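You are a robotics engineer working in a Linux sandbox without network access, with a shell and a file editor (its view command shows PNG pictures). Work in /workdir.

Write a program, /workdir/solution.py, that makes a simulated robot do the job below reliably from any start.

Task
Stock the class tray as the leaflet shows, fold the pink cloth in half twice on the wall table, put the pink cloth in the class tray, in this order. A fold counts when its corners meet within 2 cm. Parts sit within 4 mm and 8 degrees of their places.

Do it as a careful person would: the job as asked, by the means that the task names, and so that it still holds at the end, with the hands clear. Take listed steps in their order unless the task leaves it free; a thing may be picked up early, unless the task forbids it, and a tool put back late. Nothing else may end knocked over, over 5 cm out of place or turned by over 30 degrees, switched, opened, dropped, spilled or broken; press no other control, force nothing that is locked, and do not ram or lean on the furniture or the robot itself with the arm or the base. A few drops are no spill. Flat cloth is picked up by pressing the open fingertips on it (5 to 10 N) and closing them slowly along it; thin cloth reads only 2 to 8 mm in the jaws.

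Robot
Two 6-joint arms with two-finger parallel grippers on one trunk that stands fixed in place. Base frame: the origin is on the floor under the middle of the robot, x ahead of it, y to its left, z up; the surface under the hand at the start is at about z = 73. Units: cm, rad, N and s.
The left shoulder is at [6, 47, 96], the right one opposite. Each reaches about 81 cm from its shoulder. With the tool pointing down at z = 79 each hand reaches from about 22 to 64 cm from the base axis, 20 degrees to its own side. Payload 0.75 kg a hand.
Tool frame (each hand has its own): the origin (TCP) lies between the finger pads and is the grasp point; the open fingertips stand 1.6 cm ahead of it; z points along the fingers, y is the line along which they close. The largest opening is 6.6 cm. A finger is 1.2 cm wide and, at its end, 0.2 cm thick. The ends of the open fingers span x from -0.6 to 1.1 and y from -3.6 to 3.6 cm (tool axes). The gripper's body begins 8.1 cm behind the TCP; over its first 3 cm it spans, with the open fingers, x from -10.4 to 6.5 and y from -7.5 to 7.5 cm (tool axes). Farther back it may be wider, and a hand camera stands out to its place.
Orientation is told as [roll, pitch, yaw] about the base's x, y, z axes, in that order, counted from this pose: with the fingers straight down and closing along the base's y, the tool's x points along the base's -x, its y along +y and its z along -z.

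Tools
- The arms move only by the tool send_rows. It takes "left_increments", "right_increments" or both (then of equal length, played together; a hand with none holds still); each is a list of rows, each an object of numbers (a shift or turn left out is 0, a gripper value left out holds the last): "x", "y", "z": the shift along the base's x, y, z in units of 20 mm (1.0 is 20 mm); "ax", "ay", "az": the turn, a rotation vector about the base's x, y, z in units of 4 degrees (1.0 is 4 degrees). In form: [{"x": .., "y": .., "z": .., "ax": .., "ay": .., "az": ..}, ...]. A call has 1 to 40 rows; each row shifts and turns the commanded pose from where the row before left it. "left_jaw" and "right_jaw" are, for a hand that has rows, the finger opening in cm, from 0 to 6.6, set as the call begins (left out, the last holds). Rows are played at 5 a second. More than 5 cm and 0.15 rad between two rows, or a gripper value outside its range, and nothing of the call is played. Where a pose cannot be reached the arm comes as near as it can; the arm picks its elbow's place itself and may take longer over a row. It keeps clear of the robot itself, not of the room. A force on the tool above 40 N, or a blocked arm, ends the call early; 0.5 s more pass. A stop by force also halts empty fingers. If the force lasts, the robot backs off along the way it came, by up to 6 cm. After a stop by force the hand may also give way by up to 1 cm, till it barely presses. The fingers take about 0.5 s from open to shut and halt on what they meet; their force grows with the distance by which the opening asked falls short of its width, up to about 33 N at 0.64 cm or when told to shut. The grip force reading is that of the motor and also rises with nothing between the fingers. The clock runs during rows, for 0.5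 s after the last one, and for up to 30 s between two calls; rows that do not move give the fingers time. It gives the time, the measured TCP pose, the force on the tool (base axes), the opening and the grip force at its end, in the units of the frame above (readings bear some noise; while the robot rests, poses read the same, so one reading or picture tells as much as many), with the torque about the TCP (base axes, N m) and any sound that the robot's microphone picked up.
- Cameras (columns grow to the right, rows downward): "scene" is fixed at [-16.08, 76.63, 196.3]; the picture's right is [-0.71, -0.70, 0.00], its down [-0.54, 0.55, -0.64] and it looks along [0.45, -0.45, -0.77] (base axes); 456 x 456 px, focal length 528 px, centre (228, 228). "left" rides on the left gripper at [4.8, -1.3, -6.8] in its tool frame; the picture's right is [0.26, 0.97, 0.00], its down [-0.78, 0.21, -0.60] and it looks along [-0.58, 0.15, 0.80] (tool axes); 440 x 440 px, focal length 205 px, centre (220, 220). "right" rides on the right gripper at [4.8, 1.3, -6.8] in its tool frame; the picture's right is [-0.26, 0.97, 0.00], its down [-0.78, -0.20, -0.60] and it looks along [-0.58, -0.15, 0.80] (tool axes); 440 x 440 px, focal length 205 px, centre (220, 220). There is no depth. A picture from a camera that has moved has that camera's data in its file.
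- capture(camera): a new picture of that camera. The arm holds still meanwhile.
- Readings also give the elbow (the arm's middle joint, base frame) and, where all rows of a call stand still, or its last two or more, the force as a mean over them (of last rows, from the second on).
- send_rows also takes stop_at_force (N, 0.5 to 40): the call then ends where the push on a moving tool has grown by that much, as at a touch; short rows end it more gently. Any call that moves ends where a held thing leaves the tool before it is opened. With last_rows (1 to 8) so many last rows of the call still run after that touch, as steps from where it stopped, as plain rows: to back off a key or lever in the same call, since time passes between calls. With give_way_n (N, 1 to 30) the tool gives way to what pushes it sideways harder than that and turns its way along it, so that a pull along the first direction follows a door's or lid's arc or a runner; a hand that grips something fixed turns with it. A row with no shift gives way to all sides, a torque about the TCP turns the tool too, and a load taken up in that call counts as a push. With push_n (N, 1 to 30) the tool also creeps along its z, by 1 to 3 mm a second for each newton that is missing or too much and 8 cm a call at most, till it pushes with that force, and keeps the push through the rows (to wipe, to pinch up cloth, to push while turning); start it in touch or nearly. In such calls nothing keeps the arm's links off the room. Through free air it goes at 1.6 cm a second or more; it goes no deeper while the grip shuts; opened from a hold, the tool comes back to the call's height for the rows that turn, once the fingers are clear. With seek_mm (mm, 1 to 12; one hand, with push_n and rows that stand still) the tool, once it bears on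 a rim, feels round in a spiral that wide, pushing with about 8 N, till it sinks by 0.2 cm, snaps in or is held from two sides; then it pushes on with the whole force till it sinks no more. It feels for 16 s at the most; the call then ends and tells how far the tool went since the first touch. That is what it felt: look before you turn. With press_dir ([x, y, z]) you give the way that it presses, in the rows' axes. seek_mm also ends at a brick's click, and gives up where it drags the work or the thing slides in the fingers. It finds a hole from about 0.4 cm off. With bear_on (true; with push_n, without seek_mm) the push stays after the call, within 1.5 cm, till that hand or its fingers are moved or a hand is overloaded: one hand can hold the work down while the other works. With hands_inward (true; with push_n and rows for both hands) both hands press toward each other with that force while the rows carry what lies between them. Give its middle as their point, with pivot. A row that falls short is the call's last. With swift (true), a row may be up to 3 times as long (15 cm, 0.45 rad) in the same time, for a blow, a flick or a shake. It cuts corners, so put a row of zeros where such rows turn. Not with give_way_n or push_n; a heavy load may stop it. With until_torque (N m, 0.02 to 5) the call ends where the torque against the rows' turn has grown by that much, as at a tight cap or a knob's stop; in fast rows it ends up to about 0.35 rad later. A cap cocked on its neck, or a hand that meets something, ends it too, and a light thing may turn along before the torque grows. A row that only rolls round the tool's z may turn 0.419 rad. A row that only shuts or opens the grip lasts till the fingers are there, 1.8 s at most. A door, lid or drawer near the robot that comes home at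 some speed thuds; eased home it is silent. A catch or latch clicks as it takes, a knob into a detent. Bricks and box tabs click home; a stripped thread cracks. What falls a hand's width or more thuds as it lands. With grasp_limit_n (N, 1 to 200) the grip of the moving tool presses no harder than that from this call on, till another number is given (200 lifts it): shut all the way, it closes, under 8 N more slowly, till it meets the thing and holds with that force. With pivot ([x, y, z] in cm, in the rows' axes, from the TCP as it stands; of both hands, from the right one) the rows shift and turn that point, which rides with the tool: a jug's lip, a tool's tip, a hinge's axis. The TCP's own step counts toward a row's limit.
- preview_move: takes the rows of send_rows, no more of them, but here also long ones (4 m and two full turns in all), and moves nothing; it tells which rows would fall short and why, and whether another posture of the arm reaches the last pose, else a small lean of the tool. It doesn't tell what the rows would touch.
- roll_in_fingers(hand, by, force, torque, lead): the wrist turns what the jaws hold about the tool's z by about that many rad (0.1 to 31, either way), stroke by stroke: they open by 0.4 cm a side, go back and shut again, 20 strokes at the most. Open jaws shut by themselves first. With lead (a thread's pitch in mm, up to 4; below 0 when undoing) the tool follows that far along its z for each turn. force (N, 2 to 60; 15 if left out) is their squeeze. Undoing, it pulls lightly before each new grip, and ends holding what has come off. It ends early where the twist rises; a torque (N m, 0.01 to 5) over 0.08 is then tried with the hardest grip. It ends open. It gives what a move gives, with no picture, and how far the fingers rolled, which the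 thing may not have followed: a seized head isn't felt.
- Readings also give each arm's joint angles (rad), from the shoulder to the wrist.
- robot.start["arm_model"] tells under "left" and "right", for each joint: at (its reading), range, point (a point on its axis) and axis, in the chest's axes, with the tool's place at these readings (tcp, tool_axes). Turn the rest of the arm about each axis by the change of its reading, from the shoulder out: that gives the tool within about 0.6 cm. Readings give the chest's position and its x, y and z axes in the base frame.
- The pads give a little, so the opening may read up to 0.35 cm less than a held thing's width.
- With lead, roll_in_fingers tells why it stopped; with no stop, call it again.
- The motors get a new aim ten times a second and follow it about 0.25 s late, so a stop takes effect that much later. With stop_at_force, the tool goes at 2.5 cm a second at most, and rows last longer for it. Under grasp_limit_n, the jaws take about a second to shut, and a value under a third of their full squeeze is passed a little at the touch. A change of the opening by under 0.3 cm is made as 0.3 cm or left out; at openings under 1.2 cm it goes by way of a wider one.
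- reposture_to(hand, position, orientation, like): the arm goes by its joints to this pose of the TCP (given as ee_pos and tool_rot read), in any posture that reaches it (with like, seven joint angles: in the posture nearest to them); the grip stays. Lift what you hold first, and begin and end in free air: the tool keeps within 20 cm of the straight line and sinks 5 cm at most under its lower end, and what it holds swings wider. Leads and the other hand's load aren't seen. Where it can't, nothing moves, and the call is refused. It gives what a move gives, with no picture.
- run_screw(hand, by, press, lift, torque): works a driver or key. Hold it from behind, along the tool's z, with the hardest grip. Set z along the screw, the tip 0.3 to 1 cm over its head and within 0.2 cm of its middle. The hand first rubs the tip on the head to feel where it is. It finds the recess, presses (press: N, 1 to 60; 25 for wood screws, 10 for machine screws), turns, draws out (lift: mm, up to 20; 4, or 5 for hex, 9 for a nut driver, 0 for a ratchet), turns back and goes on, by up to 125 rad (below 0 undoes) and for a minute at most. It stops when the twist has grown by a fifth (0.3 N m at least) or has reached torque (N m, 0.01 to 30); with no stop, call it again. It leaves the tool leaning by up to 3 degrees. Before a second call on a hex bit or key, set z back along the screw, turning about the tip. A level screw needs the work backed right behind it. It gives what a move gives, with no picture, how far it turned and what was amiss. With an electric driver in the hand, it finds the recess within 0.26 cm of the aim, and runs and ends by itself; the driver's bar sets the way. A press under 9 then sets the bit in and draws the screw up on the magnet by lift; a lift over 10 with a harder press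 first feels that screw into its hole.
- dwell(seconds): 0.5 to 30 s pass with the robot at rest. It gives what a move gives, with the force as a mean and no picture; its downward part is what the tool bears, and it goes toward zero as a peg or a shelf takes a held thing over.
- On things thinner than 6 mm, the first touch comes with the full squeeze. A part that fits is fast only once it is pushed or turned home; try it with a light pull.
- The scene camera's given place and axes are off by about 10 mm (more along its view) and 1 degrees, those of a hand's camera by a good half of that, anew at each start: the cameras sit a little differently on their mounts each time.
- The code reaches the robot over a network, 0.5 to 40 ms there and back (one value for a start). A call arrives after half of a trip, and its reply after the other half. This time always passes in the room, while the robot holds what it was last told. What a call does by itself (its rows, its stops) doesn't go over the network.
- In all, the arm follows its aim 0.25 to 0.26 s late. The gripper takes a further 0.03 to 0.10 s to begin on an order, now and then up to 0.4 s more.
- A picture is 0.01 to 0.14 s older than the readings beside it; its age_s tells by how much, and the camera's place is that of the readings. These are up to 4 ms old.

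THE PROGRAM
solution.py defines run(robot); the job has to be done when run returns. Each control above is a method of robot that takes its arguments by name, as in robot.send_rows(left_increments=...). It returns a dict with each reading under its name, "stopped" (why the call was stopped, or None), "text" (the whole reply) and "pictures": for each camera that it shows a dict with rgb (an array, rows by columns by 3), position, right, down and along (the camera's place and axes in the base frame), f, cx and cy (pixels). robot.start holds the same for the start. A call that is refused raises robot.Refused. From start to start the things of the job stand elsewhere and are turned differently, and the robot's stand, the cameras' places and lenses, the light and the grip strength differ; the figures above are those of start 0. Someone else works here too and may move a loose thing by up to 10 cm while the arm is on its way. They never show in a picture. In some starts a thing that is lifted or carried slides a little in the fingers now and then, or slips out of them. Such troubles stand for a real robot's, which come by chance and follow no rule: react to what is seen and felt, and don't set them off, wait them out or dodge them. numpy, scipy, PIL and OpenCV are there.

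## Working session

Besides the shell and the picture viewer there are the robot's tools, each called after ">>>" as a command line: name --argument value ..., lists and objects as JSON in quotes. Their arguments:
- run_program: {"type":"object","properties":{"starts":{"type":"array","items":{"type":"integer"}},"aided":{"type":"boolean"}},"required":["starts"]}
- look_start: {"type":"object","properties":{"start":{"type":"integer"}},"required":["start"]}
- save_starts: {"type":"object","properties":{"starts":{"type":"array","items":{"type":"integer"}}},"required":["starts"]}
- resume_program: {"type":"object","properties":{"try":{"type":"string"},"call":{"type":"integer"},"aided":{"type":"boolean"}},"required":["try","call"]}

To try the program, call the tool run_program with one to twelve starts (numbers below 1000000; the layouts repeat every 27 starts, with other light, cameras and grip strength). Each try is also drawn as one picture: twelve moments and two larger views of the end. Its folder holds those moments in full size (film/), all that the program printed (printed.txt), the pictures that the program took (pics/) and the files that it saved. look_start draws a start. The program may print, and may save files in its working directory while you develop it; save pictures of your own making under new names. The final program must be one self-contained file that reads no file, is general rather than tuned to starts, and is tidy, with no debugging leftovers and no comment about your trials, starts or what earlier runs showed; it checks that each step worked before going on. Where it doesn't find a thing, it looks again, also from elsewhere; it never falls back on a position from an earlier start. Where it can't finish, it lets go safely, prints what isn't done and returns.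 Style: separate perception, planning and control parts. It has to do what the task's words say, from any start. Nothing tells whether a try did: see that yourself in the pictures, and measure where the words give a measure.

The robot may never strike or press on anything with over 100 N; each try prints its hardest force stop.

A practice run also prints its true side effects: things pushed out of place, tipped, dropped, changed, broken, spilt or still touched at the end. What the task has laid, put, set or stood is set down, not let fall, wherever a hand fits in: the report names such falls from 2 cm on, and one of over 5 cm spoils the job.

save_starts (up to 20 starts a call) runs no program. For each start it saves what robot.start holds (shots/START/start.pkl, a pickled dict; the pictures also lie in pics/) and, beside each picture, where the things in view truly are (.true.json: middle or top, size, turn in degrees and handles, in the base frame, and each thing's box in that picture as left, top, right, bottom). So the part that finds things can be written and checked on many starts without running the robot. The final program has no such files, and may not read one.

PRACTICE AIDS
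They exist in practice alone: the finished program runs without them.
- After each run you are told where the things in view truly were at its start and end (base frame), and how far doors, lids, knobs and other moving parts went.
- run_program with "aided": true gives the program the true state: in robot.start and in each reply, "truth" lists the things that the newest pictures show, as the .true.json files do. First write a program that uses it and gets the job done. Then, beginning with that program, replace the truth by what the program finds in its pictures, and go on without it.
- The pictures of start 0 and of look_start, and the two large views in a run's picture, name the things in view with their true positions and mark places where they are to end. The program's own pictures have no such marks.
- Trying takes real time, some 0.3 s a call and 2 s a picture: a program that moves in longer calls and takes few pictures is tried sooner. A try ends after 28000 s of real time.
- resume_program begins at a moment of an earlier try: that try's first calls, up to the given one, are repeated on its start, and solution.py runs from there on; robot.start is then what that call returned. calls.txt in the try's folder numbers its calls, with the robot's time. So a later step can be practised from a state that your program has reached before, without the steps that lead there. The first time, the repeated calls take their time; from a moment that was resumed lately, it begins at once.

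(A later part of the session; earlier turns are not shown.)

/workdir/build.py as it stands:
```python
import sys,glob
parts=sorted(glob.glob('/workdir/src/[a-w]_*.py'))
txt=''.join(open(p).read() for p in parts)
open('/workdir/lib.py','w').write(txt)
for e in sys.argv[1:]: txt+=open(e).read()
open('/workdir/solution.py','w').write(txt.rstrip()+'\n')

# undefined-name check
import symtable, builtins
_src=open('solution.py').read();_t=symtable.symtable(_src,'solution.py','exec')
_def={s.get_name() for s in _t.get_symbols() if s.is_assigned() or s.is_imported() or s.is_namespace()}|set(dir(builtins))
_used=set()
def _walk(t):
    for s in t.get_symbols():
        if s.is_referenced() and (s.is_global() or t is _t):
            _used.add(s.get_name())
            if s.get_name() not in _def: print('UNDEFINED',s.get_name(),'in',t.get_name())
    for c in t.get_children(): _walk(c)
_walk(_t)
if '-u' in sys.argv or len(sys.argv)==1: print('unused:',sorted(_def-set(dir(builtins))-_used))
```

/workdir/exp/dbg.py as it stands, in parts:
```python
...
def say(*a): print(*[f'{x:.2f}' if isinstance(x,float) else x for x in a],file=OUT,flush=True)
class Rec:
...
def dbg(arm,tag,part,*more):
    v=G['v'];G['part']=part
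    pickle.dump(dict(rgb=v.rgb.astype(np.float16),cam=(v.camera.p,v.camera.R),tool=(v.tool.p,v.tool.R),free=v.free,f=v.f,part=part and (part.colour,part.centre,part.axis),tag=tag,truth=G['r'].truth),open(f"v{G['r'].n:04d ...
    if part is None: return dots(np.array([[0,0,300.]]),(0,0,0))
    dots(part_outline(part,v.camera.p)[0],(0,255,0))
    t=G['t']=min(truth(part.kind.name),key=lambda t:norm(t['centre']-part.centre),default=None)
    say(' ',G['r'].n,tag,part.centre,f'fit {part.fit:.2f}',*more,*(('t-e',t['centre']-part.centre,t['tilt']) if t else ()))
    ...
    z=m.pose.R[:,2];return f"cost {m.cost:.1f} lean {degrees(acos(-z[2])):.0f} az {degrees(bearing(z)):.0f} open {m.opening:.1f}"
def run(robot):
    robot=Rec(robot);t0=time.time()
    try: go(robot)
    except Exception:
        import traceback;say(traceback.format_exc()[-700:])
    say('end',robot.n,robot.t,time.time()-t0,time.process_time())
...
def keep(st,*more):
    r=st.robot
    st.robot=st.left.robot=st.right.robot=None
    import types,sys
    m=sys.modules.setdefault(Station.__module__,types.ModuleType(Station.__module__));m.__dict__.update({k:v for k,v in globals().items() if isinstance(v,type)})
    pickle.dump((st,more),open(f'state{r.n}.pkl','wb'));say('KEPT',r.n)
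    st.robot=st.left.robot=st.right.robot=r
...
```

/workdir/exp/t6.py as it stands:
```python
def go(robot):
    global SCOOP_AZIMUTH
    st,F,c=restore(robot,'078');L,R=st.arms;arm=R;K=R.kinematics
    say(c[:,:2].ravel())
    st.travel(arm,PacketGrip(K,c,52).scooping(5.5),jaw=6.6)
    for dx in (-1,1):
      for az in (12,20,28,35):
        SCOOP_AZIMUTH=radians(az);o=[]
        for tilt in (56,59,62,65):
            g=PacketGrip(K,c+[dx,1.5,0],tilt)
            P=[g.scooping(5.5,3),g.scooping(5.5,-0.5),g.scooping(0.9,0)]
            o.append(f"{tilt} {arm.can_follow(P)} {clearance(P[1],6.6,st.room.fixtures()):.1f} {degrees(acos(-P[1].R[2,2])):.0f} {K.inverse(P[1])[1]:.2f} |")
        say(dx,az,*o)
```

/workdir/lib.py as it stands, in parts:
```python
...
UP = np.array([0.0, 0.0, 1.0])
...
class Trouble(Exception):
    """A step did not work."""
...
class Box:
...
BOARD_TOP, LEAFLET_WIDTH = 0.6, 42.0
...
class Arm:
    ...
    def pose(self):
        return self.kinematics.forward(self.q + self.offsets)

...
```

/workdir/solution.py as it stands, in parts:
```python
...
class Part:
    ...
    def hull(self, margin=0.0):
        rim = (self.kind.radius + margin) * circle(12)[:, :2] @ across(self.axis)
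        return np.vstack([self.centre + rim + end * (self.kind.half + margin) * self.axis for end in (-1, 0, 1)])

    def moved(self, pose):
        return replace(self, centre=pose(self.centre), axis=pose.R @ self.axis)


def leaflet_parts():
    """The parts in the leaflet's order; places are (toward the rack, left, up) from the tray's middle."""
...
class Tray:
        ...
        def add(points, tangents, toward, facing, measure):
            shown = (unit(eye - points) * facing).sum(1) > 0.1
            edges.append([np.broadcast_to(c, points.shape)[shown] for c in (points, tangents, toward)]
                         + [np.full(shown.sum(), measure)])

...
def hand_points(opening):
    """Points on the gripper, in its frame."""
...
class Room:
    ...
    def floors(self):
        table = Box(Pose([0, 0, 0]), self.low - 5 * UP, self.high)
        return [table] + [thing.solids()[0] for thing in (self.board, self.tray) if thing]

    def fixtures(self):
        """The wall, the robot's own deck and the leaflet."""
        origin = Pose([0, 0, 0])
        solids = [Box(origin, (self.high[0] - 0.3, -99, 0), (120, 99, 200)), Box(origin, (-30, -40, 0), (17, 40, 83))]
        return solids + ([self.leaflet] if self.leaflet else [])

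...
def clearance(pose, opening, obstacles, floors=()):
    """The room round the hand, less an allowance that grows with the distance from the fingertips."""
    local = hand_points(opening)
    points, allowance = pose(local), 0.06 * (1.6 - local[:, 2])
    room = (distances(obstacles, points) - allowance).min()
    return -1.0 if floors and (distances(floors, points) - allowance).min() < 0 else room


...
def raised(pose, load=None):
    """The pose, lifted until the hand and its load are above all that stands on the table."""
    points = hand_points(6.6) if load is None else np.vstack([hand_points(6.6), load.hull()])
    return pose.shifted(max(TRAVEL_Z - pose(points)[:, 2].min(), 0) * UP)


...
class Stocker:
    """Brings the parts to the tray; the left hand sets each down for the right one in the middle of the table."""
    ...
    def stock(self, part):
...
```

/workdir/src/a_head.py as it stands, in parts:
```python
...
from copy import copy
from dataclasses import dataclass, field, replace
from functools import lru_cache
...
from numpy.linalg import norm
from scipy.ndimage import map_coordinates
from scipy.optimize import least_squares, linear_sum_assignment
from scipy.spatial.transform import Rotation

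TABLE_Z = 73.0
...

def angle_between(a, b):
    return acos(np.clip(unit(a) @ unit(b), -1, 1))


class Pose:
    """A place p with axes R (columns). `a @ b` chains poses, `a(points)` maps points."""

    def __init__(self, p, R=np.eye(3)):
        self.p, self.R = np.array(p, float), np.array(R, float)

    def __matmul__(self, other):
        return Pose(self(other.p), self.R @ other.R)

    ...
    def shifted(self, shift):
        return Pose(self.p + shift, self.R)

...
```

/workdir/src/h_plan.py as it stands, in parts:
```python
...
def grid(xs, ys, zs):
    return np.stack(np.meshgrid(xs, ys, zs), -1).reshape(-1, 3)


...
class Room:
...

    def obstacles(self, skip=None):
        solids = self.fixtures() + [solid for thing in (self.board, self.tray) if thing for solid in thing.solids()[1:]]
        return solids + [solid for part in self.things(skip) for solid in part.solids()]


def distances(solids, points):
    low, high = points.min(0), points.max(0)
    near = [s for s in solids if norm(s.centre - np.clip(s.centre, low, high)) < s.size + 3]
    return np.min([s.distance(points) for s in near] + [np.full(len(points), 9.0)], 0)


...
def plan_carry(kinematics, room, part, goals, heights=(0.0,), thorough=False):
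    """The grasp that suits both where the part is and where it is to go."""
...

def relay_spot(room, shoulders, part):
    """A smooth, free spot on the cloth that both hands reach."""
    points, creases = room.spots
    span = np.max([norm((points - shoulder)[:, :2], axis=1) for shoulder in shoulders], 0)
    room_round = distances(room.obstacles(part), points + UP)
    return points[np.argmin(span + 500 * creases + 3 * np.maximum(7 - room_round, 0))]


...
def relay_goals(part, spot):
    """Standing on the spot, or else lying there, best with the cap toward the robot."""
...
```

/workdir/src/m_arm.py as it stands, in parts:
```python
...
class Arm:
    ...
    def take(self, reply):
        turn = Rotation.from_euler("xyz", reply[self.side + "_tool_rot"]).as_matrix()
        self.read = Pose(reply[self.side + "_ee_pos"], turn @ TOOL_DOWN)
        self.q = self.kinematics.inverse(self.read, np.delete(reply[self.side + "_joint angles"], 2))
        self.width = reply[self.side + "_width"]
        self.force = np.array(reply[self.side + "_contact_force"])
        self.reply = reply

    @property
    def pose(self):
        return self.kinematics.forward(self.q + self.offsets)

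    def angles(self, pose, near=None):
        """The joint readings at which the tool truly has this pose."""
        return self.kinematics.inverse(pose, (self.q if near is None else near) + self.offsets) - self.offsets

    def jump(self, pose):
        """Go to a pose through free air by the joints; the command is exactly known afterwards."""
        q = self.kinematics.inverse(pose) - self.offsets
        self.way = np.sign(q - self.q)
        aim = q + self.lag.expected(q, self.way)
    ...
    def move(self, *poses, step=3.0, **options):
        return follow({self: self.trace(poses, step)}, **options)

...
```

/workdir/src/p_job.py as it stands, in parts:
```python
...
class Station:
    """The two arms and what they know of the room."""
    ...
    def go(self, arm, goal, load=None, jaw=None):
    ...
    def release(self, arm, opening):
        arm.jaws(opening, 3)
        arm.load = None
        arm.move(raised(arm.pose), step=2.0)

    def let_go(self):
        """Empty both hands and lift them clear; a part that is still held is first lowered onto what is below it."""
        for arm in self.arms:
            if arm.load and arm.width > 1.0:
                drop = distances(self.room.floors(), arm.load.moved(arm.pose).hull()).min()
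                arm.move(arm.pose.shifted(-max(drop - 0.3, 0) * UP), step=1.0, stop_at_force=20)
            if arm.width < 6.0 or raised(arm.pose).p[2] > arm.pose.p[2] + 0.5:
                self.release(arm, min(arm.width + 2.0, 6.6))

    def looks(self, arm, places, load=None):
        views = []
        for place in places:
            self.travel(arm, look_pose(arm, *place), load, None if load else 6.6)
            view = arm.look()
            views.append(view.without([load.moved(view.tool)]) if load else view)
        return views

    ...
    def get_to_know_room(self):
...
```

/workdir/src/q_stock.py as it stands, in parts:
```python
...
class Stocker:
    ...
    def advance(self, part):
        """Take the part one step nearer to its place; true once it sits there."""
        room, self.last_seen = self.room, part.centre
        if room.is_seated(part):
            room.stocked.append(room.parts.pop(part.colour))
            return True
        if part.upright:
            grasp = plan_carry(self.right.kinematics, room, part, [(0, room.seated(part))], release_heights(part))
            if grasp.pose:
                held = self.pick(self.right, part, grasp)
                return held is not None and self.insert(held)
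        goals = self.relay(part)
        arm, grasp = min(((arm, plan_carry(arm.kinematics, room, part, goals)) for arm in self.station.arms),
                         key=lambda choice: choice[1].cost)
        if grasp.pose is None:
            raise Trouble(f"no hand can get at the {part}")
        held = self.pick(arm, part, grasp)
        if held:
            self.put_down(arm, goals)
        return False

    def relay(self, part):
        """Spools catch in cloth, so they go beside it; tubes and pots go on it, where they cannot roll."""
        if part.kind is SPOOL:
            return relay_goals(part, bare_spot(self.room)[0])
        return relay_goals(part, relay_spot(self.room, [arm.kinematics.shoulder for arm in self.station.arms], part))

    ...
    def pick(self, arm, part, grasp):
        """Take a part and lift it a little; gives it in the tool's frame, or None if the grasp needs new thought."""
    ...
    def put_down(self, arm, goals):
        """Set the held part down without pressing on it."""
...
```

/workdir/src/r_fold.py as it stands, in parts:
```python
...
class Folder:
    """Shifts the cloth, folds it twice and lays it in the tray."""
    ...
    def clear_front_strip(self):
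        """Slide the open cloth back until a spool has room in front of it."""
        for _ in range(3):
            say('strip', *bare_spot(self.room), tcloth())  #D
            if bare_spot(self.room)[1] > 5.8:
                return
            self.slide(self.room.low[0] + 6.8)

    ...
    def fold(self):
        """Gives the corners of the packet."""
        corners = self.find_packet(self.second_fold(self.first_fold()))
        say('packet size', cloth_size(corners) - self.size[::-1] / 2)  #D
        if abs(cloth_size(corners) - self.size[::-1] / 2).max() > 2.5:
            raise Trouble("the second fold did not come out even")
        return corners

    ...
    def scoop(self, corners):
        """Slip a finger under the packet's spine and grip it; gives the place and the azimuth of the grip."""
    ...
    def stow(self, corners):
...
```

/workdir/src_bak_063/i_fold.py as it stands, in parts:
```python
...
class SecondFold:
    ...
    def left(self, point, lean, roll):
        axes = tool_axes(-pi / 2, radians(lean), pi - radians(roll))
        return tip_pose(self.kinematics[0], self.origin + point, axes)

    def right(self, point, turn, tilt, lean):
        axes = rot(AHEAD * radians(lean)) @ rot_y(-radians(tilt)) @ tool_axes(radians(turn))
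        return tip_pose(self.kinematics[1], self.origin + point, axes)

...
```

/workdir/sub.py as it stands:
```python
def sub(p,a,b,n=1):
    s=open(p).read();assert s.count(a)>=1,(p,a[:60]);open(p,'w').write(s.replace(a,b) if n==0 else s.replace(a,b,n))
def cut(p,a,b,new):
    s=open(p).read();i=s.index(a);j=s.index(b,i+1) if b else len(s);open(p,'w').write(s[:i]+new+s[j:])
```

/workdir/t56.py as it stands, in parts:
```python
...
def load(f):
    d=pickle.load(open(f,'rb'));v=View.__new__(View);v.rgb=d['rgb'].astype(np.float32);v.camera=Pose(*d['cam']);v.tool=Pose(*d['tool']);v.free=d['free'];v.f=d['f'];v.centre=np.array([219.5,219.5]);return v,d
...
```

```bash
cd /workdir && python - <<'E'
from sub import *
f='src/h_plan.py'
sub(f,'''    def obstacles(self, skip=None):''','''    def trimmed(self, margin):
        """The same room with less of a margin beside the leaflet."""
        room, box = copy(self), self.leaflet
        if box:
            room.leaflet = Box(box.pose, [0, margin, 0] - box.half, box.half - [0, margin, 0])
        return room

    def obstacles(self, skip=None):''')
sub(f,'''def relay_spot(''','''def plan_fetch(arms, room, part, goals):
    """Which arm brings a part to a goal, and its grasp; hard cases get a closer search and may come nearer to the leaflet."""
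    choices = []
    for thorough, margin in ((False, 0.0), (True, 0.0), (True, 0.7), (True, 1.4)):
        for arm in arms:
            grasp = plan_carry(arm.kinematics, room.trimmed(margin), part, goals, thorough=thorough)
            choices.append((arm, grasp._replace(cost=grasp.cost + 5 * margin)))
        best = min(choices, key=lambda choice: choice[1].cost)
        if best[1].cost < 18:
            break
    return best


def spare_spot(room, part):
    """The freest spot on the near part of the board, for a part that is in the way."""
    points = room.board.pose(grid(np.arange(-12, 13), np.arange(-6, 7), [BOARD_TOP]))
    points = points[points[:, 0] < room.board.pose.p[0]]
    return points[np.argmax(distances(room.obstacles(part), points + UP))]


def relay_spot(''')
f='src/q_stock.py'
cut(f,"        goals = self.relay(part)\n        arm, grasp","    def relay(self",'''        if not (self.shift(part, self.relay(part)) or self.clear_way_to(part)):
            raise Trouble(f"no hand can get at the {part}")
        return False

    def shift(self, part, goals):
        """Go to bring a part to one of the goals; false if no hand can."""
        arm, grasp = plan_fetch(self.station.arms, self.room, part, goals)
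        if grasp.pose and self.pick(arm, part, grasp):
            self.put_down(arm, goals)
        return grasp.pose is not None

    def clear_way_to(self, part):
        """Set the nearest neighbour aside on the board."""
        gaps = {other: norm(other.centre - part.centre) for other in self.room.parts.values() if other is not part}
        for other in sorted(gaps, key=gaps.get) if self.room.board else ():
            if gaps[other] < 14 and self.shift(other, relay_goals(other, spare_spot(self.room, other))):
                return True
        return False

''')
E
python build.py; grep -n "BOARD_TOP *=" src/*.py; cat src/i_fold.py src/r_fold.py
```

```text
UNDEFINED say in review
UNDEFINED say in level_fingertips
UNDEFINED say in go
UNDEFINED say in unfold_wrist
UNDEFINED say in note_cloth
UNDEFINED tcloth in note_cloth
UNDEFINED dbg in look_for
UNDEFINED say in look_for
UNDEFINED say in stock
UNDEFINED G in stock
UNDEFINED dbg in sight
UNDEFINED say in pick
UNDEFINED desc in pick
UNDEFINED dbg in feel
UNDEFINED say in put_down
UNDEFINED dbgtray in refit_tray
UNDEFINED say in hover
UNDEFINED desc in hover
UNDEFINED say in line_up
UNDEFINED say in dip
UNDEFINED say in lower
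UNDEFINED G in check_seat
UNDEFINED dbg in check_seat
UNDEFINED dbgtray in check_seat
UNDEFINED say in slide
UNDEFINED say in clear_front_strip
UNDEFINED tcloth in clear_front_strip
UNDEFINED dbgcloth in aim_pinches
UNDEFINED say in shut
UNDEFINED own in pinch
UNDEFINED say in pinch
UNDEFINED dbg in pinch
UNDEFINED say in lead
UNDEFINED dbgcloth in look_at_strip
UNDEFINED shot in first_fold
UNDEFINED say in first_fold
UNDEFINED say in take_open_corner
UNDEFINED shot in take_open_corner
UNDEFINED dbg in take_open_corner
UNDEFINED dbgcloth in match_corners
UNDEFINED dbgcloth in second_fold
UNDEFINED shot in second_fold
UNDEFINED dbg in second_fold
UNDEFINED dbgcloth in find_packet
UNDEFINED say in fold
UNDEFINED say in scoop
UNDEFINED shot in scoop
UNDEFINED say in take_packet
UNDEFINED shot in stow
UNDEFINED say in stow
UNDEFINED tcloth in stow
unused: ['Folder', 'Station', 'Stocker', 'angle_between', 'field', 'least_squares', 'linear_sum_assignment', 'map_coordinates']
# ======================================================================================
# Planning: the cloth
# ======================================================================================

AHEAD, LEFT = np.eye(3)[:2]
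PINCH_INSET, PINCH_OPENING = 1.4, 3.2  # how far inside its edge the cloth is pinched, and how much goes into the jaws
OVERHANG, CREASE_Y, CREASE_YAW, PACKET_END = 1.45, 3.2, radians(3), 53.0
EDGE_BITE = 1.6  # how far inside the strip's near end the left hand grips it
FLAP = np.array([3.1, 3.8, -2.2])  # where the open corner comes to lie, from the left fingertips that let it go
CREASE_TILT, EDGE_TILT, SCOOP_TILT = 40, 50, 52
SCOOP_DEPTH, SPINE_BITE = 2.2, 3.1  # how far a finger slides under the packet on the table, and once it has risen


def tip_pose(kinematics, point, axes, toward=None, tip=TIP):
    """The fingertips at a point, leaning as far as the arm needs: toward the given way, else away from the shoulder."""
    toward = heading(bearing(point - kinematics.shoulder)) if toward is None else toward
    for lean in np.radians(np.arange(70)):
        leaning = rot(np.cross(toward, UP) * lean) @ axes
        pose = Pose(point - leaning @ tip, leaning)
        if kinematics.wrist_range(pose) < 59.0 and kinematics.inverse(pose)[1] < 1.17:
            break
    return pose


def keyed(keys, count):
    """So many steps along straight lines through the keys, the first key left out."""
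    shares = np.linspace(0, len(keys) - 1, count + 1)[1:]
    return np.array([np.interp(shares, np.arange(len(keys)), column) for column in np.transpose(keys)]).T


def eased(count):
    return (1 - np.cos(np.linspace(0, pi, count))) / 2


def plan_slide(kinematics, room, near_edge):
    """For each hand, where to press on the cloth and how to slide it, so that its near edge comes to this x."""
    slides = []
    for arm, near, far in zip(kinematics, room.cloth[[3, 0]], room.cloth[[2, 1]]):
        shift, inward = (near_edge - near[0]) * AHEAD, 3.0 * arm.sign * LEFT
        leading, trailing = (far, near) if near_edge > room.cloth[[3, 0], 0].mean() else (near, far)
        for back in np.arange(3.5, 12):
            point = leading + back * unit(trailing - leading) + inward
            farthest = point + np.maximum(shift, 0)
            ends = [tip_pose(arm, farthest, rot_y(-lean) @ tool_axes(bearing(farthest - arm.shoulder))) for lean in np.radians([0, 10, 20])]
            ends = [end for end in ends if clearance(end, 0.0, room.fixtures()) > 1.5]
            if ends and ends[0].R[2, 2] < -0.85:
                break
        slides.append((ends[0].shifted(point - farthest), shift - 0.2 * inward))
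    return slides


def plan_pinches(kinematics, corners):
    """Both hands on the line that halves the cloth, closing across it, their cameras to the right."""
    ends = (corners[2] + corners[3]) / 2, (corners[0] + corners[1]) / 2
    along = unit(ends[1] - ends[0])
    return [tip_pose(arm, end + PINCH_INSET * inward, tool_axes(bearing(-along)), inward)
            for arm, end, inward in zip(kinematics, ends, (along, -along))]


def holding_pose(kinematics, point, tilt, roll=0.0, opening=0.0):
    """The fingers slanting toward the other hand, the lower fingertip at the point; a roll turns what they hold over, away from the robot."""
    side = kinematics.sign
    axes = tool_axes(side * radians(83), radians(tilt), -side * radians(90 + roll))
    return tip_pose(kinematics, point, axes, tip=TIP - [0, side * opening / 2, 0])


def plan_first_fold(kinematics, pinches, hang, table_front):
    """Three pairs of paths: lift the cloth until it hangs double, turn it by a quarter, and lay it down to the right.

    The strip then runs away from the robot, and its near end sticks out over the table's edge.
    """
    tips = [pinch(TIP) for pinch in pinches]
    middle, span, sweep = np.mean(tips, 0), norm(tips[0] - tips[1]) / 2 + 0.35, 7.5 + (hang - 2.8) / 0.9
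    end = np.array([table_front - OVERHANG - 0.35 + PINCH_INSET + span, CREASE_Y, CLOTH_Z])
    lifted, top = middle + (hang + 3) * UP - 2 * LEFT, end + sweep * LEFT + (hang + 2) * UP

    def poses(centre, turned, laid):
        half = span * heading((1 - turned) * bearing(tips[0] - tips[1]) + turned * CREASE_YAW)
        axes = [pinch.toward(Pose(pinch.p, last), turned).R for pinch, last in zip(pinches, (tool_axes(0, radians(33)), tool_axes(0)))]
        return (tip_pose(kinematics[0], centre + half, axes[0]),
                tip_pose(kinematics[1], centre - half, rot(AHEAD * radians(CREASE_TILT) * laid) @ axes[1]))

    stages = ([poses(middle + s * (lifted - middle), 0, 0) for s in np.linspace(0.4, 1, 8)],
              [poses(lifted + s * (top - lifted), s, 0) for s in np.r_[eased(28), np.ones(5)]],
              [poses(end + (1 - s) * sweep * LEFT + np.interp(s * sweep, [0, 1.5, 7.5, sweep], [hang + 0.6, hang - 0.7, hang - 1.5, 1.3]) * UP, 1, s)
               for s in np.linspace(0, 1, 25)])
    return [list(zip(*stage)) for stage in stages]


def plan_edge_scoop(kinematics, edge, inward, roll):
    """Two paths for the left hand: down beside cloth that sticks out over the table's edge, then under it and up.

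    A roll takes the hand's camera farther from the robot's body.
    """
    down = [(-1.9, 6, 6, 43, 1), (-2.0, 4, 1, 43, 1), (-1.9, 2.5, -2.5, 43, 1)]
    under = [(-1.7, -0.3, -2.9, 43, 1), (-1.6, -1.8, -2.9, 43, 1), (-1.4, -2.0, -0.6, 46, 1), (-1.0, -2.4, 0.4, EDGE_TILT, 0.5),
             (inward, -2.7, 0.4, EDGE_TILT, 0)]
    return [[holding_pose(kinematics, edge + place, tilt, share * roll, 6.0) for *place, tilt, share in keys] for keys in (down, under)]


class SecondFold:
    """Paths for two hands that hold the strip's near corners and turn them over like a page.

    A key is the place of the left fingertips, their tilt, and the hands' roll.
    """

    def __init__(self, kinematics, tips):
        self.kinematics, self.start = kinematics, tips[0]
        self.apart = (tips[1][1] - tips[0][1] + 0.3) * LEFT

    def paths(self, keys, count):
        left, right = self.kinematics
        return list(zip(*((holding_pose(left, np.array(point), tilt, roll), holding_pose(right, point + self.apart, CREASE_TILT, min(roll, 145)))
                          for *point, tilt, roll in keyed(keys, count))))

    def key(self, x, height, *angles):
        return (x, self.start[1], TABLE_Z + height, *angles)

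    def lift(self, far_end):
        """Lifting the held end draws the far one to the packet's place; then the hands pass over the line of the fold."""
        x, half, height = self.start[0], (far_end - self.start[0] - FLAP[0]) / 2, far_end - PACKET_END + 5.8
        fold, top = PACKET_END - half - FLAP[0], self.key(x, height, 45, 55)
        up = self.paths([(*self.start, EDGE_TILT, 0), self.key(x + 0.3, 0.5 * height, 46, 30), top], 16)
        over = self.paths([top, self.key(fold, half + 0.6, 42, 90), self.key(fold + 0.38 * half, 0.88 * half, 42, 105),
                           self.key(fold + 0.62 * half, 0.6 * half, 42, 120)], 24)
        return up, over

    def close(self, here, corner):
        goal = corner - FLAP
        between = 0.25 * here + 0.75 * goal + 0.8 * UP
        return self.paths([(*here, 42, 120), (*between, 46, 160), (*goal, EDGE_TILT, 180)], 16)


def scooping_pose(kinematics, point, azimuth, tilt, opening=0.0):
    """The right hand with its fingers slanting toward the azimuth, the lower fingertip at the point; the wrist stays near its middle."""
    side = 1 if azimuth < pi / 4 else -1
    return tip_pose(kinematics, point, tool_axes(azimuth, radians(tilt), side * pi / 2), tip=TIP + [0, side * opening / 2, 0])


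def plan_scoop(kinematics, corners):
    """The point of the packet's spine to take and the azimuth to come from, as near the middle and as square as the arm's reach allows."""
    for step in range(8):
        spine = (corners[0] + corners[3]) / 2 + 0.3 * step * unit(corners[0] - corners[3])
        azimuth = radians(12 + 2.5 * step)
        pose = scooping_pose(kinematics, spine + SCOOP_DEPTH * heading(azimuth), azimuth, SCOOP_TILT, 6.6)
        if pose.R[2, 2] < 0.001 - cos(radians(SCOOP_TILT)) and kinematics.inverse(pose)[1] < 1.15:
            break
    return spine, azimuth


def plan_stowing(kinematics, tray, grip, azimuth, hang):
    """Two paths for the right hand: lift the packet by its spine and turn it, then trail it over the tray's left rim and lay it down."""
    across = wrap(2 * bearing(tray.pose.R[:, 0])) / 2 + pi / 2
    middle = tray.pose([tray.COMPARTMENT, 0, tray.FLOOR])
    lift = [scooping_pose(kinematics, grip + ahead * heading(azimuth) + z * UP, azimuth, tilt)
            for ahead, z, tilt in ((1, 4, 45), (3, 10, 35), (5, hang + 4, 20))]
    lay = [scooping_pose(kinematics, middle + v * heading(across) + z * UP, across - 0.6 * azimuth, tilt)
           for v, z, tilt in ((19, hang + 3.5, 15), (14, hang - 0.5, 25), (8, 0.62 * hang, 35), (1, 0.4 * hang, 43),
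                              (-3.4, 3.2, 46), (-5.8, 1.7, 46), (-6.1, 1.0, 46))]
    return lift + lay[:1], lay[1:]


# ======================================================================================
# The job: the cloth
# ======================================================================================

STRETCH = 0.9
STRIP_LOOKS = [(17, 22, 92, 0, 5, 0), (6, 22, 90, 0, 0, 0)]


class Folder:
    """Shifts the cloth, folds it twice and lays it in the tray."""

    def __init__(self, station):
        self.station, self.room = station, station.room
        self.left, self.right = self.arms = station.arms
        self.kinematics = [arm.kinematics for arm in self.arms]
        self.size = cloth_size(self.room.cloth)
        self.hang = (self.size[0] - PINCH_OPENING) / 2 + 0.3

    def touch_down(self, poses, opening, force):
        """Bring both hands down on the cloth until they press on it and hold it taut between them."""
        for arm, pose in zip(self.arms, poses):
            self.station.travel(arm, pose.shifted(-7 * arm.kinematics.sign * LEFT), jaw=opening)
        glide(self.arms, [pose.shifted(3 * UP) for pose in poses], 2.5)
        glide(self.arms, [pose.shifted(1.0 * UP) for pose in poses], 0.7)
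        for arm, pose in 2 * list(zip(self.arms, poses)):
            miss = (pose(TIP) - arm.pose(TIP)) * [1, 1, 0]
            if norm(miss) > 0.2:
                arm.nudge(TIP, arm.pose(TIP) + miss)
        glide(self.arms, [pose.shifted(0.4 * UP) for pose in poses], 0.2)
        glide(self.arms, [pose.shifted(-0.2 * UP) for pose in poses], 0.2)
        press({arm: [{"y": -arm.kinematics.sign * STRETCH / 4 / ROW_SHIFT}] * 4 + [{}] for arm in self.arms}, force)

    def lift_off(self, height):
        glide(self.arms, [arm.pose.shifted(height * UP) for arm in self.arms], 1.0)

    def slide(self, near_edge):
        poses, shifts = zip(*plan_slide(self.kinematics, self.room, near_edge))
        self.touch_down(poses, 0.0, 4)
        say('  pressed', [(a.pose.p - p.p, a.force[2].item()) for a, p in zip(self.arms, poses)], shifts)  #D
        press({arm: [dict(zip("xyz", (shift / ROW_SHIFT / 8).tolist()))] * 8 + [{}] for arm, shift in zip(self.arms, shifts)}, 4)
        say('  slid', [(a.pose.p - p.p, a.force[2].item()) for a, p in zip(self.arms, poses)])  #D
        self.lift_off(4)
        self.station.look_for_cloth()

    def clear_front_strip(self):
        """Slide the open cloth back until a spool has room in front of it."""
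        for _ in range(3):
            say('strip', *bare_spot(self.room), tcloth())  #D
            if bare_spot(self.room)[1] > 5.8:
                return
            self.slide(self.room.low[0] + 6.8)

    def draw_near(self):
        """Slide the open cloth forward, off the leaflet's foot; that also smooths it."""
        self.station.look_for_cloth()
        for _ in range(2):
            if self.room.cloth[[0, 3], 0].mean() > self.room.low[0] + 2.5:
                self.slide(self.room.low[0] + 0.7)

    def aim_pinches(self):
        """Each hand looks from above its own end of the cloth, so that its camera's errors are its own."""
        corners = self.room.cloth.copy()
        for arm, pose, own_end in zip(self.arms, plan_pinches(self.kinematics, corners), ([2, 3], [0, 1])):
            self.station.travel(arm, pose.shifted(15 * UP), jaw=6.6)
            seen = find_cloth([arm.look()])
            dbgcloth('aim', seen - corners)  #D
            if abs(seen - corners)[own_end].max() < 1.5:
                corners[own_end] = seen[own_end]
        return plan_pinches(self.kinematics, corners)

    @staticmethod
    def holds_cloth(arm):
        return 0.05 < arm.width < 1.0

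    @staticmethod
    def shut(arm):
        """Grip cloth; a bunch that keeps the fingers apart gets a chance to settle."""
        arm.jaws(0.0, 3)
        for _ in range(2):
            if arm.width > 0.55:
                say('  JAM', arm.width)  #D
                arm.jaws(1.8, 3)
                arm.jaws(0.0, 5)

    def pinch(self):
        """Pinch up both ends of the line that halves the cloth; gives the hands' poses there."""
        for _ in range(4):
            self.draw_near()
            poses = self.aim_pinches()
            c0 = own()  #D
            self.touch_down(poses, PINCH_OPENING, 10)
            level_fingertips(self.arms, 10)
            press({arm: [{}] * 10 for arm in self.arms}, 10, jaw=0.0, grasp_limit_n=7.5)
            play({arm: [{}] * 3 for arm in self.arms}, 0.0, grasp_limit_n=200)
            say('  grab', [(a.pose.p - p.p, a.width, round(degrees(acos(-p.R[2, 2])))) for a, p in zip(self.arms, poses)])  #D
            self.right.look(); dbg(None, '', None); say('P pinch', PINCH_OPENING, None if c0 is None else (own() - c0)[[0, 3, 1, 2], 0])  #D
            self.lift_off(3)
            glide(self.arms, [pose.shifted(5 * UP) for pose in poses], 1.0)
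            self.right.look(); c0 = own(); say('P tent', [a.width for a in self.arms], None if c0 is None else np.array([2 * (c0[i, 0].mean() - a.pose(TIP)[0]) for a, i in zip(self.arms, ([0, 3], [1, 2]))]))  #D
            if all(map(self.holds_cloth, self.arms)):
                return poses
            say('TROUBLE pinch')  #D
            glide(self.arms, [pose.shifted(1.0 * UP) for pose in poses], 1.0)
            play({arm: [{}] * 4 for arm in self.arms}, 6.6)
            self.lift_off(6)
        raise Trouble("the cloth could not be pinched up")

    def lead(self, paths):
        done = move_together(self.arms, paths)
        say('  led', [(a.pose.p - p[-1].p, a.width) for a, p in zip(self.arms, paths)])  #D
        if not done or not all(map(self.holds_cloth, self.arms)):
            raise Trouble("the cloth slipped out of the fingers")

    @staticmethod
    def withdraw(arm, opening, shift):
        """Open the fingers and draw them out of the cloth."""
        arm.jaws(opening, 3)
        arm.move(arm.pose.shifted(shift), step=1.0)
        arm.move(arm.pose.shifted(8 * UP), step=2.0)

    def look_at_strip(self, places):
        front = self.room.low[0]
        views = []
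        for place in places:
            self.station.go(self.left, look_pose(self.left, front + place[0], *place[1:]), jaw=6.6)
            views.append(self.left.look())
        dbgcloth('strip', find_cloth(views, depth=self.size[1]))  #D
        return find_cloth(views, depth=self.size[1])

    def first_fold(self):
        """Halve the cloth and draw its near end over the table's edge; the right hand keeps its hold. Gives the strip's corners."""
        front = self.room.low[0]
        for paths in plan_first_fold(self.kinematics, self.pinch(), self.hang, front):
            self.lead(paths)
            shot('f1', self.left, (self.left.pose(TIP) + self.right.pose(TIP)) / 2)  #D
        self.withdraw(self.left, 2.5, -3 * self.left.pose.R[:, 2])
        corners = self.look_at_strip(STRIP_LOOKS)
        for _ in range(3):
            missing = OVERHANG - self.overhang(corners)
            say('  missing', missing)  #D
            if not missing > 0.4:
                break
            self.right.move(self.right.pose.shifted(-min(missing - 0.2, 2.0) * AHEAD), step=0.5)
            corners = self.look_at_strip(STRIP_LOOKS[::-1])
        return corners

    def overhang(self, strip):
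        """How far the open corner sticks out over the table's edge, judged from both ends of the strip."""
        return self.room.low[0] - np.nanmean([strip[3, 0], strip[2, 0] - self.size[1]])

    def take_open_corner(self, corners):
        """Reach under the open corner where it sticks out over the table's edge, and grip both layers."""
        arm = self.left
        edge, inward = np.array([self.room.low[0], corners[3, 1] - 0.6, TABLE_Z]), EDGE_BITE - self.overhang(corners)
        scoops = [plan_edge_scoop(arm.kinematics, edge, inward, roll) for roll in (8, 20, 30, 40)]
        self.station.go(arm, scoops[0][0][0], jaw=6.0)
        down, under = next((scoop for scoop in scoops if arm.can_follow(scoop[0] + scoop[1])), scoops[-1])
        say('  scoop', scoops.index([down, under]))  #D
        arm.move(*down, step=1.2)
        arm.move(*under, step=0.6)
        shot('under', arm, edge, under[-1])  #D
        for opening, rise in ((3.6, 0.5), (1.6, 0.8), (0.0, 1.0)):
            arm.move(holding_pose(arm.kinematics, edge + [inward, -2.7, rise], EDGE_TILT, 0, opening), step=1.0, jaw=opening)
        self.shut(arm)
        shot('shut', arm, edge); self.right.look(); dbg(None, '', None)  #D
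        if not self.holds_cloth(arm):
            raise Trouble("the left hand could not take the cloth's corners")

    def match_corners(self, corner):
        """Bring each held corner over the one that lies below it; gives the left one's place."""
        corners = [corner, corner - self.size[0] / 2 * LEFT]
        for _ in range(3):
            corners = [far_corner(arm.look(), near, -arm.kinematics.sign) for arm, near in zip(self.arms, corners)]
            misses = [near - FLAP - arm.pose(TIP) for arm, near in zip(self.arms, corners)]
            shifts = [np.array([miss[0], misses[0][1], 0]).clip(-1.5, 1.5) for miss in misses]
            dbgcloth('corner', np.array([corners[0], shifts[0], corners[1], shifts[1]]))  #D
            if norm(shifts, axis=1).max() < 0.25:
                break
            glide(self.arms, [arm.pose.shifted(shift) for arm, shift in zip(self.arms, shifts)], 0.4)
        return corners[0]

    def second_fold(self, strip):
        """Gives the middle of the packet."""
        self.take_open_corner(strip)
        tips = [arm.pose(TIP) for arm in self.arms]
        plan = SecondFold(self.kinematics, tips)
        for paths in plan.lift(strip[2, 0]):
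            self.lead(paths)
        corner = far_corner(self.left.look(), np.array([PACKET_END, self.left.pose(TIP)[1] + FLAP[1], CLOTH_Z]), 1)
        dbgcloth('free end', np.array([corner]))  #D
        self.lead(plan.close(self.left.pose(TIP), corner - 0.5 * AHEAD))
        corner = self.match_corners(corner)
        shot('closed', self.left, corner); self.right.look(); dbg(None, '', None)  #D
        self.withdraw(self.right, 2.0, [0, -3.5, 1.5])
        self.station.go(self.right, self.right.pose.shifted(-12 * LEFT))
        self.withdraw(self.left, 1.5, [0, 4.0, 1.5])
        shot('done', self.left, corner)  #D
        return corner - [self.size[1] / 4, self.size[0] / 4, 0]

    def find_packet(self, near):
        """The corners of the twice folded cloth, which should lie near this point."""
        views = []
        for pose in looks_round(self.right.kinematics, self.room, near):
            self.station.travel(self.right, pose, jaw=6.6)
            views.append(self.right.look())
            corners = find_cloth(views)
            dbgcloth('packet', corners)  #D
            if len(views) > 1 and not np.isnan(corners).any():
                return corners
        raise Trouble("the folded cloth is nowhere to be seen")

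    def fold(self):
        """Gives the corners of the packet."""
        corners = self.find_packet(self.second_fold(self.first_fold()))
        say('packet size', cloth_size(corners) - self.size[::-1] / 2)  #D
        if abs(cloth_size(corners) - self.size[::-1] / 2).max() > 2.5:
            raise Trouble("the second fold did not come out even")
        return corners

    def work_upper_finger(self, point, azimuth, tilt, openings):
        """Open or shut the right hand while its lower finger stays where it is."""
        for opening in openings:
            self.right.move(scooping_pose(self.right.kinematics, point, azimuth, tilt, opening), step=1.0, jaw=opening)

    def scoop(self, corners):
        """Slip a finger under the packet's spine and grip it; gives the place and the azimuth of the grip."""
        arm = self.right
        spine, azimuth = plan_scoop(arm.kinematics, corners)
        before, under = (scooping_pose(arm.kinematics, spine + u * heading(azimuth), azimuth, SCOOP_TILT, 6.6) for u in (-1.5, SCOOP_DEPTH))
        say('  clear', degrees(azimuth), clearance(before, 6.6, self.room.fixtures()), arm.kinematics.inverse(before))  #D
        self.station.travel(arm, before, jaw=6.6)
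        arm.move(before.shifted(2.5 * UP), step=2.0)
        arm.move(before, step=1.0)
        say('  low', arm.pose.p - before.p, arm.force)  #D
        arm.move(under, step=0.6)
        say('  under', arm.pose.p - under.p, arm.force); shot('under', arm, spine)  #D
        grip = spine + SPINE_BITE * heading(azimuth)
        for opening, rise in ((6.6, 0.7), (4.5, 1.1), (2.5, 1.45), (1.2, 1.7), (0.0, 1.7)):
            self.work_upper_finger(grip + rise * UP, azimuth, SCOOP_TILT, [opening])
        self.shut(arm)
        shot('spine', arm, spine)  #D
        return grip, azimuth

    def take_packet(self, corners):
        """Gives the place and the azimuth of the grip; a thin reading means that only the outer layer is in the jaws."""
        arm = self.right
        for least in (0.19, 0.19, 0.05, 0.05):
            grip, azimuth = self.scoop(corners)
            if least < arm.width < 1.0:
                return grip, azimuth
            say('TROUBLE scoop')  #D
            self.work_upper_finger(grip + 0.8 * UP, azimuth, SCOOP_TILT, [3.0])
            self.withdraw(arm, 3.0, 0.7 * UP - 5.0 * heading(azimuth))
            corners = self.find_packet(corners.mean(0))
        raise Trouble("the folded cloth could not be picked up")

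    def stow(self, corners):
        arm, tray = self.right, self.room.tray
        grip, azimuth = self.take_packet(corners)
        for path in plan_stowing(arm.kinematics, tray, grip, azimuth, cloth_size(corners)[0] - SPINE_BITE):
            if not arm.move(*path, step=1.2) or not self.holds_cloth(arm):
                raise Trouble("the cloth slipped out of the fingers")
            shot('stow', arm, tray.pose([tray.COMPARTMENT, 0, 0]))  #D
        azimuth = bearing(path[-1].R[:, 2])
        self.work_upper_finger(path[-1](TIP), azimuth, 46, (1.5, 3.0))
        arm.move(arm.pose.shifted(2.5 * UP - 3.5 * heading(azimuth)), step=1.0)
        corners = self.find_packet(tray.pose([tray.COMPARTMENT, 0, 0]))
        say('stowed', tray.pose.local(corners)[:, :2].ravel(), tcloth())  #D
        if not tray.contains(corners):
            raise Trouble("the cloth does not lie wholly in the tray's big compartment")
```

```bash
cd /workdir && cat > src/w_run.py <<'E'
# ======================================================================================
# The job as a whole
# ======================================================================================

def work(station, to_do):
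    """Do the steps in their order, striking each off the list once it is seen to have worked."""
    station.get_to_know_room()
    stocker, folder = Stocker(station), Folder(station)
    G['room'] = r = station.room; say('room', G['r'].n, r.low, r.tray.fit, len(r.parts), np.degrees(station.left.offsets), np.degrees(station.right.offsets))  #D
    folder.clear_front_strip()
    for part in leaflet_parts():
        if G.get('cloth_only'): break  #D
        stocker.stock(part)
        say('DONE', part, G['r'].n, G['r'].t)  #D
        to_do.pop(0)
    keep(station, folder)  #D
    packet = folder.fold()
    say('DONE fold', G['r'].n); keep(station, folder, packet)  #D
    to_do.pop(0)
    folder.stow(packet)
    say('DONE stow', G['r'].n)  #D
    to_do.pop(0)


def run(robot):
    station = Station(robot)
    to_do = [f"stock the {part}" for part in leaflet_parts()] + ["fold the cloth twice", "put the cloth in the tray"]
    try:
        work(station, to_do)
        print("The tray is stocked and the folded cloth lies in it.")
    except (Trouble, robot.Refused) as trouble:
        print(f"Stopped, because {trouble}. Not done: {', '.join(to_do)}.")
        import traceback; say('FAILED', traceback.format_exc()[-500:])  #D
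    with suppress(robot.Refused):
        station.let_go()
E
python - <<'E'
from sub import *
sub('exp/dbg.py',"def run(robot):\n    robot=Rec(robot)","real_run=run\ndef run(robot):\n    robot=Rec(robot)")
open('exp/s3.py','w').write("""def go(robot):
    no=int(os.getcwd().split('start')[-1])
    G['cloth_only']=270<=no<1000;G['limit']=1100
    real_run(robot)
""")
f='src/p_job.py'
cut(f,"    def let_go(self):","    def looks(self",'''    def let_go(self):
        """Empty both hands and lift them clear; what is still held is first lowered onto what is below it."""
        for arm in self.arms if self.room else ():
            if arm.load and arm.width > 1.0:
                drop = distances(self.room.floors(), arm.load.moved(arm.pose).hull()).min() - 0.3
                arm.move(arm.pose.shifted(-max(drop, 0) * UP), step=1.0, stop_at_force=20)
            elif arm.holds_cloth:
                drop = arm.pose(hand_points(0.0))[:, 2].min() - TABLE_Z - 3.0
                arm.move(arm.pose.shifted(-max(drop, 0) * UP), step=1.5, stop_at_force=20)
            if arm.width < 6.0 or raised(arm.pose).p[2] > arm.pose.p[2] + 0.5:
                self.release(arm, min(arm.width + 2.0, 6.6))

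''')
sub('src/m_arm.py','''    def angles(self, pose, near=None):''','''    @property
    def holds_cloth(self):
        return 0.05 < self.width < 1.0

    def angles(self, pose, near=None):''')
f='src/r_fold.py'
sub(f,'''    @staticmethod
    def holds_cloth(arm):
        return 0.05 < arm.width < 1.0

''','')
sub(f,"all(map(self.holds_cloth, self.arms))","all(arm.holds_cloth for arm in self.arms)",0)
sub(f,"self.holds_cloth(arm)","arm.holds_cloth",0)
cut(f,"        \"\"\"Gives the place and the azimuth of the grip; a thin","                return grip, azimuth",'''        """Gives the place and the azimuth of the grip; a thin reading means only the outer layer, a thick one a bunch."""
        arm = self.right
        for least, most in ((0.19, 0.55), (0.19, 0.55), (0.05, 0.55), (0.05, 1.0)):
            grip, azimuth = self.scoop(corners)
            if least < arm.width < most:
''')
sub('src/a_head.py',"from dataclasses import dataclass, field, replace","from dataclasses import dataclass, replace")
sub('src/a_head.py',"from scipy.ndimage import map_coordinates\nfrom scipy.optimize import least_squares, linear_sum_assignment\n","")
cut('src/a_head.py',"def angle_between","class Pose:","")
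sub('src/i_fold.py',"            ends = [end for end in ends if clearance(end, 0.0, room.fixtures()) > 1.5]\n            if ends and ends[0].R[2, 2] < -0.85:\n                break\n        slides.append((ends[0].shifted(point - farthest), shift - 0.2 * inward))",
"            end = max(ends, key=lambda end: min(clearance(end, 0.0, room.fixtures()), 1.5))\n            if clearance(end, 0.0, room.fixtures()) >= 1.5 and end.R[2, 2] < -0.85:\n                break\n        slides.append((end.shifted(point - farthest), shift - 0.2 * inward))")
E
cat > final.py <<'E'
import glob,subprocess,sys
txt=''.join(open(p).read() for p in sorted(glob.glob('/workdir/src/[a-w]_*.py')))
txt=''.join(l for l in txt.splitlines(True) if not l.rstrip().endswith('#D'))
out=sys.argv[1] if len(sys.argv)>1 else '/workdir/solution.py'
open(out,'w').write(txt.rstrip()+'\n')
import symtable, builtins
_t=symtable.symtable(txt,'solution.py','exec')
_def={s.get_name() for s in _t.get_symbols() if s.is_assigned() or s.is_imported() or s.is_namespace()}|set(dir(builtins))
_used=set()
def _walk(t):
    for s in t.get_symbols():
        if s.is_referenced() and (s.is_global() or t is _t):
            _used.add(s.get_name())
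            if s.get_name() not in _def: print('UNDEFINED',s.get_name(),'in',t.get_name())
        if t.get_type()=='function' and s.is_local() and s.is_assigned() and not s.is_referenced() and not s.is_parameter() and s.get_name()!='_' and not any(s.get_name() in [x.get_name() for x in c.get_symbols()] for c in t.get_children()): print('unused local',s.get_name(),'in',t.get_name())
    for c in t.get_children(): _walk(c)
_walk(_t)
print('unused:',sorted(_def-set(dir(builtins))-_used),len(txt.splitlines()),'lines')
E
python final.py /tmp/final_try.py; python build.py exp/dbg.py exp/s3.py; tail -c 300 src/r_fold.py | cat -A | tail -4
```

```text
unused local here in nudge
unused local masses in weight_torques
unused local far in finger_edges
unused local inner in finger_edges
unused local outer in finger_edges
unused local far_edge in finger_edges
unused local near_edge in finger_edges
unused local lines in find_offsets
unused local rim in hull
unused local rows in around
unused local columns in around
unused local padded in around
unused local outward in part_outline
unused local points in guesses
unused local scale in refit_part
unused local reaches in refit_part
unused local bare in find_table
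unused local end in find_board
unused local sight in edges
unused local low in distances
unused local high in distances
unused local level in spins
unused local frame in holding_poses
unused local shares in keyed
unused local lifted in plan_first_fold
unused local top in plan_first_fold
unused local poses in plan_first_fold
unused local across in plan_stowing
unused local middle in plan_stowing
unused local first in play
unused local shares in glide
unused local floors in search
unused: ['run'] 2440 lines
        if not tray.contains(corners):$
            raise Trouble("the cloth does not lie wholly in the tray's big compartment")$
$
$
```

```bash
cd /workdir && sed -i "/unused local/d" final.py
```

```text
(no output)
```

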